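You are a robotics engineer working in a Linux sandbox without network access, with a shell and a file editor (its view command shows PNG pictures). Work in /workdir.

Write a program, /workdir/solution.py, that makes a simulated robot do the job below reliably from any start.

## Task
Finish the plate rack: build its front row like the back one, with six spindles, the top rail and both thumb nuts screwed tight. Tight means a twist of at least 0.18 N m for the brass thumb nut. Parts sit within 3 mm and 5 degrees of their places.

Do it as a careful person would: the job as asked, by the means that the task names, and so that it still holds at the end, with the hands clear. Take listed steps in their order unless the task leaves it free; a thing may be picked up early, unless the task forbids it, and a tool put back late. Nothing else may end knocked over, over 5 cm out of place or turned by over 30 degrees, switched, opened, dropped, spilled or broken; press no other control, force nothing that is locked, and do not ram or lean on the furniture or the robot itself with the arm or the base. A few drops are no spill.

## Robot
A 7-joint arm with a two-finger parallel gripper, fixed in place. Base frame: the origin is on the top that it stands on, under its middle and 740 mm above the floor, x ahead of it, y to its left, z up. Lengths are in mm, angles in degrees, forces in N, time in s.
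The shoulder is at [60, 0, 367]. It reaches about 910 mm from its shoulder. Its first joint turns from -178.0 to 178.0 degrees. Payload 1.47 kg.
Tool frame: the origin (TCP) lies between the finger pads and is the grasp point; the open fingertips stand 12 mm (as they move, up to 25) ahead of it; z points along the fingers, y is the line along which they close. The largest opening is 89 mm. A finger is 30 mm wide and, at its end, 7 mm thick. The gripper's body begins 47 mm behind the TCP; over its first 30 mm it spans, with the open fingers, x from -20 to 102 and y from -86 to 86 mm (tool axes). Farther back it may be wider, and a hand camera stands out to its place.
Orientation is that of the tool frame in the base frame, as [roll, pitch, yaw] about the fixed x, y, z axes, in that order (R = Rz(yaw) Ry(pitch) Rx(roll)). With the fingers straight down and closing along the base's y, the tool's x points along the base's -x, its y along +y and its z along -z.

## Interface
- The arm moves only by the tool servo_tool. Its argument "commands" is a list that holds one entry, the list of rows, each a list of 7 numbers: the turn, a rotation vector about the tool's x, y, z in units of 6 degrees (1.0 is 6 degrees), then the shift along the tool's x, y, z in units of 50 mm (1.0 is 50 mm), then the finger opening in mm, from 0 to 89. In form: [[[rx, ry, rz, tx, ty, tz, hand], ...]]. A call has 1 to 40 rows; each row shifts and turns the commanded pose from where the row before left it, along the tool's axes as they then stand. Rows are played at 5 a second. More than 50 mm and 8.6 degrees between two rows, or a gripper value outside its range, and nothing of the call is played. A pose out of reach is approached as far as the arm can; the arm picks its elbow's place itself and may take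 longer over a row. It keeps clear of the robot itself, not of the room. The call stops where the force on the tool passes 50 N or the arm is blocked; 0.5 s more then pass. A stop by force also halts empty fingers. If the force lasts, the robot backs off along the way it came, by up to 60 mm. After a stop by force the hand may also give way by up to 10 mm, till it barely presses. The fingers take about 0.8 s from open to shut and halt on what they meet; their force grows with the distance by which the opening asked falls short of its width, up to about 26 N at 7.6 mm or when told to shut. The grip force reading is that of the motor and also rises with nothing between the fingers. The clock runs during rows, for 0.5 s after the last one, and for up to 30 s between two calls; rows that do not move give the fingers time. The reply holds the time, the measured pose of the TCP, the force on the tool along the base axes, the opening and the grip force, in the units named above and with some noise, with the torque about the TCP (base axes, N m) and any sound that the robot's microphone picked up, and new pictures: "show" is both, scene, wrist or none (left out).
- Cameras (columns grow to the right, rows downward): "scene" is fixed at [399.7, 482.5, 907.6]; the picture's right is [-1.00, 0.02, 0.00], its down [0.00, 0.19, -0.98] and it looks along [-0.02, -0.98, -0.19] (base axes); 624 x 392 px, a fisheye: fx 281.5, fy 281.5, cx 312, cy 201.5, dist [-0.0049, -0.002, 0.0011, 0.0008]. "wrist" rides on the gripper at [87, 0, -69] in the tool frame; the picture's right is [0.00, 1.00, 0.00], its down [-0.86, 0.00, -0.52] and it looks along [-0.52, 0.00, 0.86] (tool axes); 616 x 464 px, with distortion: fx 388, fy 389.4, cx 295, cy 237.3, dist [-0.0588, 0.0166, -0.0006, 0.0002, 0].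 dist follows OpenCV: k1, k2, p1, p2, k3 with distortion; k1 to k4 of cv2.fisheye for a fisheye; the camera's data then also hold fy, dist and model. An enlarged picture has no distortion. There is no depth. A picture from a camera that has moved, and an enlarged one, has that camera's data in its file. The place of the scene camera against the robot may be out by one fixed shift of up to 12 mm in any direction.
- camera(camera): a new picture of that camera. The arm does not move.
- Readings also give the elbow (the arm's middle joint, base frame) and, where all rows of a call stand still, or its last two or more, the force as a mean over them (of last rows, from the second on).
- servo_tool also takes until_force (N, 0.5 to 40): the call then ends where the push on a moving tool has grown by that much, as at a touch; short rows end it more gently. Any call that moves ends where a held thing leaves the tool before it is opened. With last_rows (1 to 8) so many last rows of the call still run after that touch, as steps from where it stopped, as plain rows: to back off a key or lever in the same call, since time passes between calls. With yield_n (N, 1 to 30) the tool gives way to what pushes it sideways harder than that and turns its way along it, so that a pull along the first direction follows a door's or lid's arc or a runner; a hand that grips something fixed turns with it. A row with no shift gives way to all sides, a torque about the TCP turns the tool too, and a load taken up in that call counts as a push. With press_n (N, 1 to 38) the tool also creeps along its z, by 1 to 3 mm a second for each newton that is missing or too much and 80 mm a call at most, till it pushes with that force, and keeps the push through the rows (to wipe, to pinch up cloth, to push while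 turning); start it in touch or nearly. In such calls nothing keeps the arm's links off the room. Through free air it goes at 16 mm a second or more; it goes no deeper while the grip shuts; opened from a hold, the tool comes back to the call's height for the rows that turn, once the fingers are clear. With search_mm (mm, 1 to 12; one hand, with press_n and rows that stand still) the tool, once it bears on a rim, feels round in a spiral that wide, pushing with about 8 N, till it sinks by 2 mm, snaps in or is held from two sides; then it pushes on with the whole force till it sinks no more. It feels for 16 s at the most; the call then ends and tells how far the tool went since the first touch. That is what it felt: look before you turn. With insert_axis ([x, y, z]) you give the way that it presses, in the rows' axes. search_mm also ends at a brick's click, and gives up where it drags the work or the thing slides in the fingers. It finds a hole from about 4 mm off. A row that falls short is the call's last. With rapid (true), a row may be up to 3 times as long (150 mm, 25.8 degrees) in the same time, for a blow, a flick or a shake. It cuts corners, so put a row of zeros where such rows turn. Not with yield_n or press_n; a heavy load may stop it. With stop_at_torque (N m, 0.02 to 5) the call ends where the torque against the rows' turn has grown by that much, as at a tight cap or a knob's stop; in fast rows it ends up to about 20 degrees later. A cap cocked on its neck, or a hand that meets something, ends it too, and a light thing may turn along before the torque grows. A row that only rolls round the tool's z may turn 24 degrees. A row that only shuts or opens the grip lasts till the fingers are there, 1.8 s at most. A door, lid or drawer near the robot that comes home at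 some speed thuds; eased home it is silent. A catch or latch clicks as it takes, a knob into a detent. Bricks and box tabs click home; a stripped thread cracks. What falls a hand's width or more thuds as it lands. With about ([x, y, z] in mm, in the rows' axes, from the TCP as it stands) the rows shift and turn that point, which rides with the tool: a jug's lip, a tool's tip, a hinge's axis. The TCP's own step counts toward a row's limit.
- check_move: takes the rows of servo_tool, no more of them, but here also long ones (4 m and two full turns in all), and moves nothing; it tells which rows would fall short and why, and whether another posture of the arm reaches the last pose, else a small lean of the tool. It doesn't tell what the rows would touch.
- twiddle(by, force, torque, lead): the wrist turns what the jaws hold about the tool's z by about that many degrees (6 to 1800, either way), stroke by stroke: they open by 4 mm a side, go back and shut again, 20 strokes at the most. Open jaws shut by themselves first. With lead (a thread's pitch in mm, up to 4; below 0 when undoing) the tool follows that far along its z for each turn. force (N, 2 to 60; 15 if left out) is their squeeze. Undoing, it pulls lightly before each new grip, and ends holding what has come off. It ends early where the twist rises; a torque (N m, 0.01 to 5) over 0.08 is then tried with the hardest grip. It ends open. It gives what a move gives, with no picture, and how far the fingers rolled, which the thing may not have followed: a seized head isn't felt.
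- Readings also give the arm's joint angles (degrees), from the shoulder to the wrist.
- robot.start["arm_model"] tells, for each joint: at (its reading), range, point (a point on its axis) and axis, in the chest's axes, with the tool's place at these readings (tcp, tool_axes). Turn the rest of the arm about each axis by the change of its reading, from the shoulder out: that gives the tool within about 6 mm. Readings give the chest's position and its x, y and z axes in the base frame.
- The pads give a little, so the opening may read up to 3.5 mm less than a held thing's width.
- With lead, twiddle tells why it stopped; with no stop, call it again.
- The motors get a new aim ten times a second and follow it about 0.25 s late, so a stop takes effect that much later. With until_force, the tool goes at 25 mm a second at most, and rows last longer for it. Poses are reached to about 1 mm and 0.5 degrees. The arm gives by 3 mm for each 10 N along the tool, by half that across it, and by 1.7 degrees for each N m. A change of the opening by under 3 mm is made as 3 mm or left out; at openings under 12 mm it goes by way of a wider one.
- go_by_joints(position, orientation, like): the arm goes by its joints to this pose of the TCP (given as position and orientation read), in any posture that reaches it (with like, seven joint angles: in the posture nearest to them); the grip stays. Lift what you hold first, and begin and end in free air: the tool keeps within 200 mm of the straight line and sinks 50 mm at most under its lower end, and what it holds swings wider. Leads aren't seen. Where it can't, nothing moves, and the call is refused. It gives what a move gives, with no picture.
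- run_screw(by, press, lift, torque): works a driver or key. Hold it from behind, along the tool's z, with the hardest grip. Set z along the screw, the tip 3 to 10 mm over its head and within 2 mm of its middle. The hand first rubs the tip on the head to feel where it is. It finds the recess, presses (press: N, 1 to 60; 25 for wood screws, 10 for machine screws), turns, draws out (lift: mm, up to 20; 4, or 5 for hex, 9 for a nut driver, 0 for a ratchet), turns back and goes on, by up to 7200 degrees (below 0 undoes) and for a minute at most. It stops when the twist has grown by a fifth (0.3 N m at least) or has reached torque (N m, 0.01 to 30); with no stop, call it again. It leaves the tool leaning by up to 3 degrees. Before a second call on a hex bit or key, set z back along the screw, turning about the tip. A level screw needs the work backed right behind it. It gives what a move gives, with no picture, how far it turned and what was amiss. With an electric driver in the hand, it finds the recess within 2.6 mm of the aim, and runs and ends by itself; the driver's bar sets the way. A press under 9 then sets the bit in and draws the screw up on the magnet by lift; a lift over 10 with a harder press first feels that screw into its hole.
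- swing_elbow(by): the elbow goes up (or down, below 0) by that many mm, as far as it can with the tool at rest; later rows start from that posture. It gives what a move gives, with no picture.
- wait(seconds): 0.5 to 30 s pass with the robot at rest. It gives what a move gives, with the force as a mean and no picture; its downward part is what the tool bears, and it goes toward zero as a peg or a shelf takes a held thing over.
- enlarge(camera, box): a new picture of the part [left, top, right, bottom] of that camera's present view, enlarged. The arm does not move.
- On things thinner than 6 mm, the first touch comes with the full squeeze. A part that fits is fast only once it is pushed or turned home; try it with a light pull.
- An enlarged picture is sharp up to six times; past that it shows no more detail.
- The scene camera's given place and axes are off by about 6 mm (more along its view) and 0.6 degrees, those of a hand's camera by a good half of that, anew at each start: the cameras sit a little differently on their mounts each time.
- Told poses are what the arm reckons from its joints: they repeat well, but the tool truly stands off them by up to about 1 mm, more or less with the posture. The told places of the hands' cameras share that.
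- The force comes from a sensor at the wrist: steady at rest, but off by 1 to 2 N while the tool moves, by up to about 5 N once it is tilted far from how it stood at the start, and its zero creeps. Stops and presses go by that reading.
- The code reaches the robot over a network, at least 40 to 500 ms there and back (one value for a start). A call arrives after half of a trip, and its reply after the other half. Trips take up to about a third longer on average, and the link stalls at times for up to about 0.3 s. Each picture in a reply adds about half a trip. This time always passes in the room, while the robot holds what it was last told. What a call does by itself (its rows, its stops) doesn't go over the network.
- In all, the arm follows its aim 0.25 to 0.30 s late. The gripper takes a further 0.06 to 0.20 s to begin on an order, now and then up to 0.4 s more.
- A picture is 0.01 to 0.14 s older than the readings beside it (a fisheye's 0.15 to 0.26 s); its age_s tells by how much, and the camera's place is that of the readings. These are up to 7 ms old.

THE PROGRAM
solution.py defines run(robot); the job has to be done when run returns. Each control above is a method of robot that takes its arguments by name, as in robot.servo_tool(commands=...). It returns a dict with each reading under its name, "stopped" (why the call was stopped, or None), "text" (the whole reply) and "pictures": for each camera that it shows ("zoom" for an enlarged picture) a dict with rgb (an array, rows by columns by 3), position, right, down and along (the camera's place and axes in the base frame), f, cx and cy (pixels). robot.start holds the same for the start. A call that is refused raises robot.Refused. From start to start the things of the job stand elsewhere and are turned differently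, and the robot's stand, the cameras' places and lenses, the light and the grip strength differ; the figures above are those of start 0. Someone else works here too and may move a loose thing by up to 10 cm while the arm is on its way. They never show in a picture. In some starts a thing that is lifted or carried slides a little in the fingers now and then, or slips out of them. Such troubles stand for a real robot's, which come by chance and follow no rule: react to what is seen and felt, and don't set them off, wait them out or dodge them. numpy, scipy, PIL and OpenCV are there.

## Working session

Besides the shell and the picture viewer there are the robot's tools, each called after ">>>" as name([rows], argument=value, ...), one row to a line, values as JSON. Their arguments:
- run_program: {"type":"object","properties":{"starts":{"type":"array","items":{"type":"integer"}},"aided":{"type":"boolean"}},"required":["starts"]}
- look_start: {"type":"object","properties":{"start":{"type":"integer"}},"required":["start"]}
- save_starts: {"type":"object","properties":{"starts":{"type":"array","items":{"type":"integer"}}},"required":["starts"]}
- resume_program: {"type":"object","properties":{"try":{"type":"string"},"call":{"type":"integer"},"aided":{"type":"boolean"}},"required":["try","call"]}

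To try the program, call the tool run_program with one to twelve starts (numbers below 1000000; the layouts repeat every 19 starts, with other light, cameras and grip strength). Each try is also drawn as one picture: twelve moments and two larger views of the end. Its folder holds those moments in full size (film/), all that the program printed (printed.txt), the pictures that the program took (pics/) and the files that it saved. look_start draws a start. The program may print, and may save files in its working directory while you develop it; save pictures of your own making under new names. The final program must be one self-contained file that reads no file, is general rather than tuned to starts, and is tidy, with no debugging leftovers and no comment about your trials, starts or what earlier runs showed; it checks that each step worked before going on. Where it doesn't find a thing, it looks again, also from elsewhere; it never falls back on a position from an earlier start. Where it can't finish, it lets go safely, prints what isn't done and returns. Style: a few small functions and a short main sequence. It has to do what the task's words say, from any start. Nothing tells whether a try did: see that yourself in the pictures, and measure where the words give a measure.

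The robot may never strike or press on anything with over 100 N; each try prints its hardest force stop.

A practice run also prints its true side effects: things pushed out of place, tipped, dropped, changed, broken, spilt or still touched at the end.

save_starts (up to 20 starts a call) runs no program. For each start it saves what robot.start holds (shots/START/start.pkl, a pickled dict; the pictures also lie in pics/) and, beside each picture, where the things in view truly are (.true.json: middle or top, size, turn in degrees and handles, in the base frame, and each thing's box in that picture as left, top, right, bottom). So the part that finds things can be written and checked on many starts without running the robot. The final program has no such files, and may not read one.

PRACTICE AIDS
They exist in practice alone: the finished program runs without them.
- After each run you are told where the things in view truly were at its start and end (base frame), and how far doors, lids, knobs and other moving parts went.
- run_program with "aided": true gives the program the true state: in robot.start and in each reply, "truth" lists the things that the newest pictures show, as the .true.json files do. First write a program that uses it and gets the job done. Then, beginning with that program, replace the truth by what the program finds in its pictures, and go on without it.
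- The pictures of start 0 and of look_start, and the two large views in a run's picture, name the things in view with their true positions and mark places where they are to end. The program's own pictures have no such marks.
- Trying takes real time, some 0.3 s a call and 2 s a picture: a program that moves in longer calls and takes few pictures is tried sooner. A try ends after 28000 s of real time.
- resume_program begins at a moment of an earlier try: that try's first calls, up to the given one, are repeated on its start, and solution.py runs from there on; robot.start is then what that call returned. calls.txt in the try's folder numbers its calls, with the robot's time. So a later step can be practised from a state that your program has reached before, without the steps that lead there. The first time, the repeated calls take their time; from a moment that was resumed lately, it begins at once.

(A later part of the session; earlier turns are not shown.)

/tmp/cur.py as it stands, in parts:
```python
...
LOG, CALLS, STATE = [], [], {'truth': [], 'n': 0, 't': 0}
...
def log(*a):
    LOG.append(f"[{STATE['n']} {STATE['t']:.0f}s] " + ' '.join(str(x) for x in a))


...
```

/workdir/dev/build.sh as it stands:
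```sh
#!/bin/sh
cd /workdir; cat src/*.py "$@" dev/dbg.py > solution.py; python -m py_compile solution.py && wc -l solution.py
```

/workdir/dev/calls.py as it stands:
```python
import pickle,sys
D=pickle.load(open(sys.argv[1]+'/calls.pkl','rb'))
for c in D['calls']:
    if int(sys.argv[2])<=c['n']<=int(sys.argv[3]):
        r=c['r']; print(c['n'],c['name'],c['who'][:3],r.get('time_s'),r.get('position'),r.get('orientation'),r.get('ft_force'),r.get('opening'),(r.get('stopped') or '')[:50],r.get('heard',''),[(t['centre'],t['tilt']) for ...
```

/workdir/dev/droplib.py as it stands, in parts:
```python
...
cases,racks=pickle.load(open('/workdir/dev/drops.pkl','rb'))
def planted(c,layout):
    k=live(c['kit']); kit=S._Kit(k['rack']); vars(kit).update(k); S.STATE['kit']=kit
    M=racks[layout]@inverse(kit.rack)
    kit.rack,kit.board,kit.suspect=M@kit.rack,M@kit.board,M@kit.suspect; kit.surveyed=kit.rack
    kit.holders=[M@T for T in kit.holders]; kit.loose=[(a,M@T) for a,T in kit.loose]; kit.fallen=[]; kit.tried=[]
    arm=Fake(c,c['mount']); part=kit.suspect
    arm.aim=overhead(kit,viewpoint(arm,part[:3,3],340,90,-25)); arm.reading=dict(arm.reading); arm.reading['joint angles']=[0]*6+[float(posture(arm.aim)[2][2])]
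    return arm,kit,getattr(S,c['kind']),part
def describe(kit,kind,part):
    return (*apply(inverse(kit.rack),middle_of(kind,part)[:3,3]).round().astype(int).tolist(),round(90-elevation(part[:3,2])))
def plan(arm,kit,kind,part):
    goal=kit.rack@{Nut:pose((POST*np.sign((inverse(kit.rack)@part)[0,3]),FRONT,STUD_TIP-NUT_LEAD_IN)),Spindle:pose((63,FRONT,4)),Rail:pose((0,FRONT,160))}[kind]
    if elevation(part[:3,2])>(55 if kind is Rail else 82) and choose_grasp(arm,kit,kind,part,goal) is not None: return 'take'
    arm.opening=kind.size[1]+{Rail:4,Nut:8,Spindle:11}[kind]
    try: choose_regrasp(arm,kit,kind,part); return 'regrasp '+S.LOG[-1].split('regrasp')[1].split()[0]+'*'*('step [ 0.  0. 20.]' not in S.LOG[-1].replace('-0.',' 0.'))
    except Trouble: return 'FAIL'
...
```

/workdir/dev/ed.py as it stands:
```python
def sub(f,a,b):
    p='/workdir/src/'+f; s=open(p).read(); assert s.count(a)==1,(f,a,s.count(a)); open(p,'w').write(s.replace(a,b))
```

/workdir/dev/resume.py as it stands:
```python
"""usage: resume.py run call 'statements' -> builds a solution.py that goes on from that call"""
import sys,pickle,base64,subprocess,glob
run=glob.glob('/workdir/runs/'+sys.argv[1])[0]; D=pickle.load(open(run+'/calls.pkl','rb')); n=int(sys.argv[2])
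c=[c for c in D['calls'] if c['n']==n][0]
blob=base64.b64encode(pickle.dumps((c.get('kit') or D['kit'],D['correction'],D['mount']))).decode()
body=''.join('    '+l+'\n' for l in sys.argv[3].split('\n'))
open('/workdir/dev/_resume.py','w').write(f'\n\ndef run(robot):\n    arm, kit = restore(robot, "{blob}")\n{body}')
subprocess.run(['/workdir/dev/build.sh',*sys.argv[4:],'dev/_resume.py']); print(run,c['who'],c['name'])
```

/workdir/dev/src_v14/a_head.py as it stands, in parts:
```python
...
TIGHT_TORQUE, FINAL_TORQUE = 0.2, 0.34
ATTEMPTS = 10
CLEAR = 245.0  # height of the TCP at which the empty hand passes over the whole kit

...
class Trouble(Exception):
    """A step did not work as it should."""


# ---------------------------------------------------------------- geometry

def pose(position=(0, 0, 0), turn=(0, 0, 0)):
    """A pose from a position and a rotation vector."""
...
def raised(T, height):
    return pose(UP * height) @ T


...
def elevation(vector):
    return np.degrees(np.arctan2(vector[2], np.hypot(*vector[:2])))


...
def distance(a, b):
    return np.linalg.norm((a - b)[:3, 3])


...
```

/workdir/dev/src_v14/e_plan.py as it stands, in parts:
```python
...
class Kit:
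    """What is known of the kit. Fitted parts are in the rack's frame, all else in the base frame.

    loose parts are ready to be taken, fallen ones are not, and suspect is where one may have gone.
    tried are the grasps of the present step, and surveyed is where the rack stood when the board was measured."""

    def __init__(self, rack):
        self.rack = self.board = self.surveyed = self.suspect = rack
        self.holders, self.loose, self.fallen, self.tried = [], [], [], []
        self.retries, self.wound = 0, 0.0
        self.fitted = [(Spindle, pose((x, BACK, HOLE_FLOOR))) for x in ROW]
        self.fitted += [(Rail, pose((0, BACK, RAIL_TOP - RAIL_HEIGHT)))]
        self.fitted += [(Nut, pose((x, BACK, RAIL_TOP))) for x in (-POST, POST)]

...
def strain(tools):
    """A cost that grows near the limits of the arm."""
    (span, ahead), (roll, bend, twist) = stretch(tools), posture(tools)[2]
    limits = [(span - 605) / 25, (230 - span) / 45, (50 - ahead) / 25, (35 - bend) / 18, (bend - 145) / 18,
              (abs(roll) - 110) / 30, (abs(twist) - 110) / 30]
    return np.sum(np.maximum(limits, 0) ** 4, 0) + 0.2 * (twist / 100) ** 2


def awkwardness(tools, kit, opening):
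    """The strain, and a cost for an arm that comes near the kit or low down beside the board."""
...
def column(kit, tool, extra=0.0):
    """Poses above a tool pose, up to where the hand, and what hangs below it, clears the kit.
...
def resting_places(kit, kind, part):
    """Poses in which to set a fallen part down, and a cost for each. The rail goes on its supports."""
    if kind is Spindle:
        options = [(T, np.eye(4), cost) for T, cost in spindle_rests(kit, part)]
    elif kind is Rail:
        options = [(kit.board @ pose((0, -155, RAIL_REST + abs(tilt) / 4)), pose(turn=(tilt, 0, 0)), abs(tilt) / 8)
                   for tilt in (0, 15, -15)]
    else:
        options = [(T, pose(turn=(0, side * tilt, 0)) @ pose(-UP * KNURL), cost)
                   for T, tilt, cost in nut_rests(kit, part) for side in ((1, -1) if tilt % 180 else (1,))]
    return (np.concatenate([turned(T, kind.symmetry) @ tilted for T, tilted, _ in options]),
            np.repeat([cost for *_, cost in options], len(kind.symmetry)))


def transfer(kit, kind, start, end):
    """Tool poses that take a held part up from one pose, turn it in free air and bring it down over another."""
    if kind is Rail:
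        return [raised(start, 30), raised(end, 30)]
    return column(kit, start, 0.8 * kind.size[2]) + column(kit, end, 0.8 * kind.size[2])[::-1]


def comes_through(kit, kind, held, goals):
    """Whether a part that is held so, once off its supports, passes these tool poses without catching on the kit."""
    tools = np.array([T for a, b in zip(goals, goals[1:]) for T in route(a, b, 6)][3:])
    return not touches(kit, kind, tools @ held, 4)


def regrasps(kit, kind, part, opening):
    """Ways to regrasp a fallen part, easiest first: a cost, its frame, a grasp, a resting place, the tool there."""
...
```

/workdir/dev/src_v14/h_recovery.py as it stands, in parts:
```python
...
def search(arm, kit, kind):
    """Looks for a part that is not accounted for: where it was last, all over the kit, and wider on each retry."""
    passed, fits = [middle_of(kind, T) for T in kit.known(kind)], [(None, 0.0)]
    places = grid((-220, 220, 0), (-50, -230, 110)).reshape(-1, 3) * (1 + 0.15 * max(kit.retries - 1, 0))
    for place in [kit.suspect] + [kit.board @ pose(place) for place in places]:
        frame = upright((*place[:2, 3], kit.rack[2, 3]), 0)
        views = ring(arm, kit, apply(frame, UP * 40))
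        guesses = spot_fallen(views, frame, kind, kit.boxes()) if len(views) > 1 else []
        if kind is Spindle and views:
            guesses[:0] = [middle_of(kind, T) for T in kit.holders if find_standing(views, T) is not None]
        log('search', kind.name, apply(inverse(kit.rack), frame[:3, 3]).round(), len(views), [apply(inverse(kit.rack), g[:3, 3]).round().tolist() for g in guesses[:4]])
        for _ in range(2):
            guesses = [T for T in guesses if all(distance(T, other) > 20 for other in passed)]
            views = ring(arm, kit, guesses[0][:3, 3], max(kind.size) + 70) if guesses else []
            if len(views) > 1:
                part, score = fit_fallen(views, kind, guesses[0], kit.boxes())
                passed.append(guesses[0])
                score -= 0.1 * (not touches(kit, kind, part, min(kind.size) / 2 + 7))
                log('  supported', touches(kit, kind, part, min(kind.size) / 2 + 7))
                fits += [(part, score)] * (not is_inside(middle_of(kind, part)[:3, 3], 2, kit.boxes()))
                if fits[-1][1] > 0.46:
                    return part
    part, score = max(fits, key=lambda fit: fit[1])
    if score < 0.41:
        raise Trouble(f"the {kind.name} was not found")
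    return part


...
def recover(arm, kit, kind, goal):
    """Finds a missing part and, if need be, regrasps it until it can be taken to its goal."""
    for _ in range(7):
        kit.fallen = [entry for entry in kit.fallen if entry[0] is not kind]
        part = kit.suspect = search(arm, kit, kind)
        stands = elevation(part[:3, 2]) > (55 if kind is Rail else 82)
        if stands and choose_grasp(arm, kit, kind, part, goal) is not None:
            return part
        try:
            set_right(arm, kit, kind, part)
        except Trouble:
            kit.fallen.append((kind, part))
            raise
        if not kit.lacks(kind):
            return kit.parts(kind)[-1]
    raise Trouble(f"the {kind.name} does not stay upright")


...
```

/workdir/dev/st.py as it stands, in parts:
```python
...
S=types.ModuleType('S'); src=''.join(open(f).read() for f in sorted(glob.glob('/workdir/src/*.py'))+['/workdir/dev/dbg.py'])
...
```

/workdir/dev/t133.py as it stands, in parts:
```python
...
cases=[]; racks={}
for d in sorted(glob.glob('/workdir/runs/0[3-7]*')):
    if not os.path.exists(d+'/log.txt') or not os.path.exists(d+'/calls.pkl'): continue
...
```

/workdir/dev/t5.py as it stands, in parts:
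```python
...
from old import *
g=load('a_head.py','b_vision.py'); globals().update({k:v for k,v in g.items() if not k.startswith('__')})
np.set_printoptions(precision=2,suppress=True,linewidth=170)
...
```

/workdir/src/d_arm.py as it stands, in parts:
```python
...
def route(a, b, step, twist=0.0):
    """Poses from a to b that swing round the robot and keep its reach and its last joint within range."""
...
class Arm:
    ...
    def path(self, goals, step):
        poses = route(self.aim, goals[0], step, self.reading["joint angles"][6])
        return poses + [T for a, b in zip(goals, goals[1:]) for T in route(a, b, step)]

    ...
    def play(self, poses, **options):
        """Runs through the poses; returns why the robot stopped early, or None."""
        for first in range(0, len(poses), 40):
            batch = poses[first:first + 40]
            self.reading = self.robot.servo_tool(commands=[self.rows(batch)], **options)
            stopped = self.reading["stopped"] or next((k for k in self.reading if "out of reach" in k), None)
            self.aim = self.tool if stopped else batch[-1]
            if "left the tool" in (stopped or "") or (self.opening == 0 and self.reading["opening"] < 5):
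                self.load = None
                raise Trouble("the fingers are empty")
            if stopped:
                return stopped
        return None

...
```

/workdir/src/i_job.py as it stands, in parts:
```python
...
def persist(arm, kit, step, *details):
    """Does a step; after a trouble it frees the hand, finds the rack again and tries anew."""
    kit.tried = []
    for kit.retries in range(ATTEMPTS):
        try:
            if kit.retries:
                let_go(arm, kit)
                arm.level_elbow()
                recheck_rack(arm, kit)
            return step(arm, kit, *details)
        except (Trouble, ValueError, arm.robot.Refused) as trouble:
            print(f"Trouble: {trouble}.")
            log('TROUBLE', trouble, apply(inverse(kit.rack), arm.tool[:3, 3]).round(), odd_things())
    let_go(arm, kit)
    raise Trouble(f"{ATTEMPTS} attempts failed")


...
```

```bash
cd /workdir; python - <<'E'
import sys; sys.path.insert(0,'dev')
from ed import sub
sub('a_head.py','ATTEMPTS = 10\n','ATTEMPTS = 10  # for each step; one that ends in a slip counts as a third\n')
sub('a_head.py','''    """A step did not work as it should."""
''','''    """A step did not work as it should."""


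class Slip(Trouble):
    """The fingers have lost their part."""
''')
sub('d_arm.py','raise Trouble("the fingers are empty")','raise Slip("the fingers are empty")')
sub('e_plan.py','''    tried are the grasps of the present step, and surveyed is where the rack stood when the board was measured."""''',
'''    surveyed is where the rack stood when the board was measured. Of the present step, tried are the grasps,
    retries the attempts that failed, and misses the searches since a part was last found."""''')
sub('e_plan.py','self.retries, self.wound = 0, 0.0','self.retries, self.misses, self.wound = 0, 0, 0.0')
sub('h_recovery.py','''where it was last, all over the kit, and wider on each retry."""''','''where it was last, all over the kit, and wider after a miss."""''')
sub('h_recovery.py','(1 + 0.15 * max(kit.retries - 1, 0))\n','(1 + 0.25 * (kit.misses % 5))\n    kit.misses += 1\n')
sub('h_recovery.py','''        part = kit.suspect = search(arm, kit, kind)
''','''        part = kit.suspect = search(arm, kit, kind)
        kit.misses = 0
''')
sub('i_job.py','''    kit.tried = []
    for kit.retries in range(ATTEMPTS):
''','''    kit.tried, kit.retries, kit.misses, slips = [], 0, 0, 0
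    while kit.retries - 2 * slips / 3 < ATTEMPTS:
''')
sub('i_job.py','''            print(f"Trouble: {trouble}.")
            log(''','''            print(f"Trouble: {trouble}.")
            kit.retries, slips = kit.retries + 1, slips + isinstance(trouble, Slip)
            log(''')
sub('i_job.py','raise Trouble(f"{ATTEMPTS} attempts failed")','raise Trouble(f"{kit.retries} attempts failed")')
sub('e_plan.py','''    """Tool poses that take a held part up from one pose, turn it in free air and bring it down over another."""
    if kind is Rail:
        return [raised(start, 30), raised(end, 30)]
    return column(kit, start, 0.8 * kind.size[2]) + column(kit, end, 0.8 * kind.size[2])[::-1]
''','''    """Tool poses that take a held part up from one pose, turn it in free air and bring it down over another.

    A nut goes no higher than the hand needs."""
    if kind is Rail:
        return [raised(start, 30), raised(end, 30)]
    up, down = (column(kit, T, 0.8 * kind.size[2]) for T in (start, end))
    for k in range(3 * (kind is Nut)):
        tools = raised(np.array(route(up[k], down[k], 10)), -25)
        if np.max(awkwardness(tools, kit, kind.size[1]) - strain(tools) / 2) < 3:
            log('low transfer', k)
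            return up[:k + 1] + down[k::-1]
    return up + down[::-1]
''')
sub('e_plan.py','''            np.repeat([cost for *_, cost in options], len(kind.symmetry)))''','''            np.repeat([cost + distance(T, part) / 200 for T, _, cost in options], len(kind.symmetry)))''')
E
cat > dev/t143.py <<'E'
from droplib import *
import os
from multiprocessing import Pool
def job(i):
    c=cases[i]; out=[]; t=time.time()
    for L in eval(os.environ.get("L","(0,4,8,2,6,9)")):
        arm,kit,kind,part=planted(c,L); S.LOG.clear(); r=plan(arm,kit,kind,part)
        low=S.LOG[-2].split()[-1] if r.startswith('regrasp') and 'low transfer' in S.LOG[-2] else '-'
        out.append(r+'/'+low)
    print(i,'F' if c['forced'] else 'N',describe(kit,kind,part),*out,round(time.time()-t),flush=True)
idx=[i for i,c in enumerate(cases) if c['kind']=='Nut' and elevation(c['kit']['suspect'][:3,2])<80]
with Pool(2) as p: p.map(job,idx[::int(sys.argv[1])],1)
E
cd dev; sed -i 's#runs/0\[3-7\]\*#runs/0[3-9]*#' t133.py; OMP_NUM_THREADS=1 python t133.py | cut -c1-1500; L="(16,8,0)" OMP_NUM_THREADS=1 timeout 560 python t143.py 3
```

```text
Nut natural [(-280, -97, 12, 48), (175, -131, 9, 0), (-106, -179, 8, 180), (-258, -161, 9, 0), (-175, -131, 9, 0), (242, -149, 8, 0), (-235, -184, 8, 180), (242, -3, 34, 43), (-267, -153, 9, 0), (-267, -154, 9, 0), (-176, -135, 8, 0), (157, -118, 8, 0), (240, -152, 9, 0), (143, -140, 9, 0), (-240, -149, 6, 0), (148, -118, 8, 0), (271, -73, 11, 43), (261, -111, 8, 0), (-167, -119, 8, 0), (182, -46, 12, 90), (-140, -129, 8, 0), (-239, -177, 9, 0), (-128, -111, 13, 96), (134, -59, 189, 30), (-152, -146, 9, 0), (-271, -94, 9, 0), (161, -164, 9, 0), (251, -108, 9, 180), (248, -146, 9, 180), (-183, -165, 9, 0), (-240, -150, 8, 0), (176, -121, 8, 0), (-213, -109, 8,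 180), (-88, -60, 187, 180), (-181, -138, 9, 0), (-181, -138, 9, 0), (-171, -153, 9, 0), (-199, -182, 9, 180), (203, -125, 8, 180), (-276, -73, 8, 0), (237, -83, 32, 180), (-258, -139, 9, 0), (101, -113, 8, 0), (-241, 63, 37, 103), (-242, 62, 37, 90)]
Nut forced [(277, -181, 8, 0), (202, -72, 9, 180), (-204, -155, 8, 0), (196, -76, 9, 0), (197, -78, 9, 0), (-233, -144, 9, 0), (242, -2, 36, 108), (157, -10, 31, 0), (185, -109, 8, 180), (-91, -110, 8, 0), (183, -72, 9, 1), (128, -104, 9, 180), (220, -164, 8, 0), (186, -81, 8, 0), (212, -53, 15, 95), (196, -34, 10, 180), (72, -111, 10, 180), (202, -65, 9, 0), (197, -65, 9, 180), (-116, -144, 12, 40), (199, -44, 9, 0), (-205, -82, 10, 0), (193, -71, 9, 0), (209, -95, 8, 180), (188, -72, 9, 180), (191, -50, 8, 180), (-212, -35, 14, 147), (166, -132, 8, 0), (151, -152, 8, 180), (371, -307, -2, 80), (111, 40, 30, 180), (226, -36, 9, 0), (-138, -147, 8, 180), (162, -69, 187, 0), (189, -71, 8, 180), (211, -68, 12, 43), (-80, -113, 11, 41), (175, -130, 8, 0), (210, -74, 10, 32), (107, -103, 13, 94), (-107, -60, 190, 79), (233, -33, 12, 49), (-225, -117, 9, 0), (195, 54, 7, 180), (-118, -172, 14, 90), (-164, -159, 7, 0), (-169, -111, 8, 0), (-209, -77, 8, 0), (184, -73, 8, 180), (-153, -154, 8, 0), (200, -123, 8, 180), (-279, -154, 14, 143), (297, -98, 23, 180), (-274, -160, 9, 180), (-196, -125, 8, 0), (187, -154, 8, 0), (149, -117, 7, 180), (-233, -104, 37, 107), (-168, -137, 8, 180), (327, -308, -2, 90), (244, -125, 9, 180), (-266, -104, 14, 90), (224, -127, 8, 180), (-273, -228, -6, 0), (196, -160, 8, 0)]
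Spindle natural [(-212, 1, 97, 21), (19, -58, 91, 2), (-5, -64, 28, 89), (233, 70, 88, 0), (155, -26, 29, 90), (194, -111, 7, 90), (-202, -116, 7, 90)]
Spindle forced [(17, -87, 32, 88), (-4, -64, 29, 90), (94, -104, 33, 87), (114, -98, 32, 87), (113, -95, 32, 87), (123, -116, 33, 87), (48, -45, 105, 19), (101, -126, 34, 86), (-214, -255, 1, 85), (134, -125, 34, 86), (121, -109, 32, 87), (5, -42, 29, 90), (122, -123, 7, 90), (122, -106, 31, 87), (78, -161, 35, 90), (-190, 53, 6, 90), (194, -112, 6, 90), (65, 11, 28, 90)]
Rail natural [(-68, -5, 32, 0), (0, -159, 20, 0)]
Rail forced [(-25, -135, 19, 0), (-26, -161, 19, 0), (-5, -109, 9, 0), (-26, -160, 19, 0), (-1, -124, 17, 27)]
{0: [-80, 514], 1: [-79, 504], 2: [168, -293], 3: [442, -266], 4: [-175, 525], 5: [342, -330], 6: [406, -289], 7: [351, -316], 8: [106, -292], 9: [352, -393], 10: [414, -297], 11: [379, -356], 12: [-113, 517], 13: [367, -380], 14: [402, -323], 15: [-121, 519], 16: [392, -301], 17: [409, -362], 18: [155, -285]}
1 N (-280, -97, 12, 48) regrasp 3.5/0 regrasp 6.1/0 regrasp 4.0/0 27
26 N (-235, -184, 8, 180) regrasp 8.3/0 regrasp 8.8/0 regrasp 7.4/1 27
42 F (242, -2, 36, 108) regrasp 14.2/- regrasp 17.0/0 regrasp 11.8/0 22
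48 F (128, -104, 9, 180) regrasp 13.8/- regrasp 24.8*/- regrasp 21.1*/2 39
53 F (72, -111, 10, 180) regrasp 7.5/- regrasp 18.0*/- regrasp 12.2/2 21
66 F (188, -72, 9, 180) regrasp 19.8/- regrasp 23.2/- regrasp 16.4/2 11
62 F (209, -95, 8, 180) regrasp 12.6/- regrasp 12.5/- regrasp 7.5/2 17
80 N (251, -108, 9, 180) regrasp 13.1/- regrasp 13.2/- regrasp 9.8/0 17
71 F (151, -152, 8, 180) regrasp 10.3/- regrasp 13.8/- regrasp 9.0/2 22
96 F (210, -74, 10, 32) regrasp 4.8/- regrasp 5.5/- regrasp 4.4/0 18
100 F (-107, -60, 190, 79) regrasp 7.1/2 regrasp 6.0/2 regrasp 5.9/2 29
86 F (189, -71, 8, 180) FAIL/- FAIL/- regrasp 19.0/2 57
107 F (233, -33, 12, 49) regrasp 11.1/2 regrasp 14.9/- regrasp 14.2/0 9
116 F (184, -73, 8, 180) regrasp 21.7/- regrasp 25.3/- regrasp 18.6/2 10
122 F (-279, -154, 14, 143) regrasp 7.6/0 regrasp 6.3/0 regrasp 4.5/0 24
125 F (-274, -160, 9, 180) regrasp 10.1/0 regrasp 11.4/0 regrasp 9.1/0 18
136 N (-241, 63, 37, 103) regrasp 15.0/- regrasp 12.9/0 regrasp 11.5/0 20
132 F (-168, -137, 8, 180) regrasp 9.0/0 regrasp 9.7/0 regrasp 7.7/2 24
139 F (224, -127, 8, 180) regrasp 10.8/- regrasp 11.1/- regrasp 8.0/2 24
```

```bash
cd /workdir; python dev/calls.py runs/086_start320 490 503 | cut -c1-170; python dev/resume.py '086_start320' 498 'persist(arm, kit, put_on_top, Nut, pose((POST, FRONT, STUD_TIP - NUT_LEAD_IN)))'
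```

```text
490 servo_tool ['play', 'move', 'put_on_top'] 803.9 [365.5, 36.2, 260.0] [-179.8, 24.1, 31.1] [-1.0, -0.1, -0.7] 0.0 stopped in row 9: the held thing left the tool; th th
491 servo_tool ['play', 'grip', 'release'] 805.4 [365.6, 36.2, 260.0] [-179.9, 24.1, 31.2] [-1.1, -0.4, -0.7] 14.0   []
492 check_move ['can_reach', 'way_up', 'rise'] None None None None None   []
493 check_move ['can_reach', 'way_up', 'rise'] None None None None None   []
494 check_move ['can_reach', 'way_up', 'rise'] None None None None None   []
495 check_move ['can_reach', 'way_up', 'rise'] None None None None None   []
496 servo_tool ['play', 'move', 'rise'] 808.0 [365.5, 36.0, 264.7] [-179.9, 24.1, 31.2] [-0.8, -0.4, -1.1] 14.0   []
497 servo_tool ['play', 'move', 'look_from'] 811.3 [524.4, 50.2, 389.0] [-179.8, -30.9, 6.2] [1.1, 0.7, 0.8] 88.8   []
498 camera ['look', 'look_from', 'recheck_rack'] None None None None None   []
499 servo_tool ['play', 'move', 'look_from'] 813.3 [525.3, 49.7, 388.9] [-179.8, -30.9, 6.2] [1.1, 0.6, 0.5] 88.8   []
500 camera ['look', 'look_from', 'recheck_rack'] None None None None None   []
501 check_move ['can_reach', 'ring', 'search'] None None None None None   []
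502 servo_tool ['play', 'move', 'ring'] 816.2 [367.4, 37.3, 350.8] [179.8, -30.0, 6.9] [1.2, 0.7, 0.1] 88.8   []
503 camera ['look', 'ring', 'search'] None None None None None   []
1982 solution.py
/workdir/runs/086_start320 ['look', 'look_from', 'recheck_rack', 'persist'] camera
```

>>> resume_program(try="086_start320", call=498)

```text
start 320: the program ran to its end; ended at 1357 s after 272 calls; force stops 0; side effects: none; picture: runs/087_start320/film.png
truly, at the start (base frame, mm): plate rack middle [550.0, 68.0, 111.0], turned -135.0 degrees; maple spindle middle [665.0, 292.0, 100.0], turned -135.0 degrees; maple spindle middle [714.0, 243.0, 100.0], turned -135.0 degrees; maple spindle middle [764.0, 194.0, 100.0], turned -135.0 degrees; maple spindle middle [328.0, -50.0, 100.0], turned -135.0 degrees; maple spindle middle [378.0, -99.0, 100.0], turned -135.0 degrees; maple spindle middle [427.0, -148.0, 100.0], turned -135.0 degrees; walnut top rail middle [439.0, 177.0, 33.0], turned -135.0 degrees; brass thumb nut middle [611.0, 345.0, 22.0], turned -135.0 degrees; brass thumb nut middle [274.0, 3.0, 22.0], turned -135.0 degrees
truly, at the end (base frame, mm): plate rack middle [549.0, 68.0, 111.0], turned -134.0 degrees; maple spindle middle [551.0, 155.0, 104.0], turned -165.0 degrees; maple spindle middle [521.0, 125.0, 104.0], turned -164.0 degrees; maple spindle middle [580.0, 185.0, 104.0], turned -149.0 degrees; maple spindle middle [463.0, 66.0, 104.0], turned -120.0 degrees; maple spindle middle [492.0, 96.0, 104.0], turned -121.0 degrees; maple spindle middle [433.0, 36.0, 104.0], turned -120.0 degrees; walnut top rail middle [507.0, 111.0, 183.0], turned -135.0 degrees; brass thumb nut middle [609.0, 215.0, 200.0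], turned -150.0 degrees; brass thumb nut middle [404.0, 5.0, 206.0], turned 20.0 degrees; plate rack kit board middle [525.0, 93.0, 19.0], turned -135.0 degrees
Trouble: the fingers are empty.
end 272 1357.0
```

```bash
cd /workdir; grep -vE "recheck|supported|level" runs/087_start320/log.txt | cut -c1-230
```

```text
[15 830s] search thumb nut [ 151. -109.    0.] 4 [[157.0, -181.0, 2.0], [156.0, -180.0, 9.0], [159.0, -183.0, -5.0], [156.0, -178.0, 17.0]]
[28 849s] fallen thumb nut 0.73 1.38 tilt 180.0 
[29 857s] regrasp options 345 1029
[29 857s] low transfer 2
[32 857s] regrasp 12.2 step [ 0.  0. 20.] leans [-45, 25] roll -0.0 tip at [11.3 -0.   4.7] rest [249.4  67.2  39.6] 110 [-30.  56.  -9.] [  54.   31. -143.]
[46 926s] lowered thumb nut True -0.2 [2.0, -1.0, 0.1]
[66 949s] search thumb nut [249.  67.   0.] 4 [[146.0, 61.0, 186.0], [241.0, 65.0, 33.0], [149.0, 60.0, 196.0], [241.0, 63.0, 25.0]]
[82 971s] fallen thumb nut 0.67 1.13 tilt 103.4 
[83 979s] regrasp options 361 123
[86 979s] regrasp 15.2 step [ 0.  0. 20.] leans [0, -44] roll 15.0 tip at [-2.   0.  21.3] rest [ 193.  -156.5    7.8] 60 [ 5. 39. 99.] [-52.  47.  -7.]
[95 1018s]   ! servo_tool ['play', 'move', 'set_down'] stopped in row 4: the held thing left the tool; the commanded pose is now the measured one {} [436.1, -143.5, 148.9] 0.0 
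[95 1018s] TROUBLE the fingers are empty [230.  68. 134.] []
[124 1052s] search thumb nut [229.  68.   0.] 4 [[279.0, 108.0, 9.0], [280.0, 107.0, 2.0], [282.0, 107.0, -5.0], [277.0, 107.0, 17.0]]
[140 1075s] fallen thumb nut 0.72 1.35 tilt 180.0 
[141 1083s] regrasp options 38 114
[141 1083s] low transfer 0
[144 1083s] regrasp 12.4 step [ 0.  0. 20.] leans [30, -40] roll -0.0 tip at [-10.9   0.    6.4] rest [246.6   1.8  39.6] 110 [  70.   32. -147.] [39. 53. 18.]
[152 1125s] low transfer 0
[156 1140s] lowered thumb nut True -0.1 [-2.1, -0.7, -0.6]
[178 1173s] search thumb nut [247.   2.   0.] 4 [[241.0, -6.0, 33.0], [145.0, 60.0, 186.0], [241.0, -6.0, 25.0], [148.0, 59.0, 196.0]]
[191 1193s] fallen thumb nut 0.72 1.18 tilt 106.1 
[192 1200s] regrasp options 347 114
[195 1200s] regrasp 14.2 step [ 0.  0. 20.] leans [0, -47] roll 4.0 tip at [-4.7  1.4 22.3] rest [ 134.9 -157.8    7.8] 60 [-2. 17. 83.] [-59.  50.  -9.]
[214 1265s] lowered thumb nut True 0.6 [0.5, -0.2, -0.8]
[233 1288s] search thumb nut [ 135. -158.    0.] 4 [[133.0, -160.0, 9.0], [133.0, -160.0, 17.0], [135.0, -160.0, 2.0], [132.0, -159.0, 25.0]]
[245 1306s] fallen thumb nut 0.8 1.48 tilt 0.0 
[248 1314s] option thumb nut 0 0.41 margin 4 r 302.0 lean -24.0 roll 0.0 at [0. 0. 8.] span 324.0 [-24.  36. -13.]
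[251 1316s] option thumb nut 0 0.41 margin 4 r 302.0 lean -24.0 roll 0.0 at [0. 0. 8.] span 324.0 [-24.  36. -13.]
[254 1329s] hover thumb nut 0.89 [ 0.3 -0.3 -0. ]
[264 1346s] held thumb nut 0.89 [ 0.1 -0.3 -0.1] [0. 0. 0.] 
[265 1346s] socket 0.75 [ 0.6 -0.4  0. ]
[269 1354s] lowered thumb nut True -0.3 [-1.5, -0.3, -1.0]
[272 1357s] confirm thumb nut 0.92 [ 0.3 -0.2  0. ] 
```

```bash
cd /workdir; sed -i 's/^SEED, N_SPINDLE.*/SEED, N_SPINDLE, P_RAIL, N_NUT, LOW = 2, 0, 0.0, 2, 15/' dev/exp_drop.py; sh dev/build.sh dev/exp_drop.py
```

```text
2013 solution.py
```

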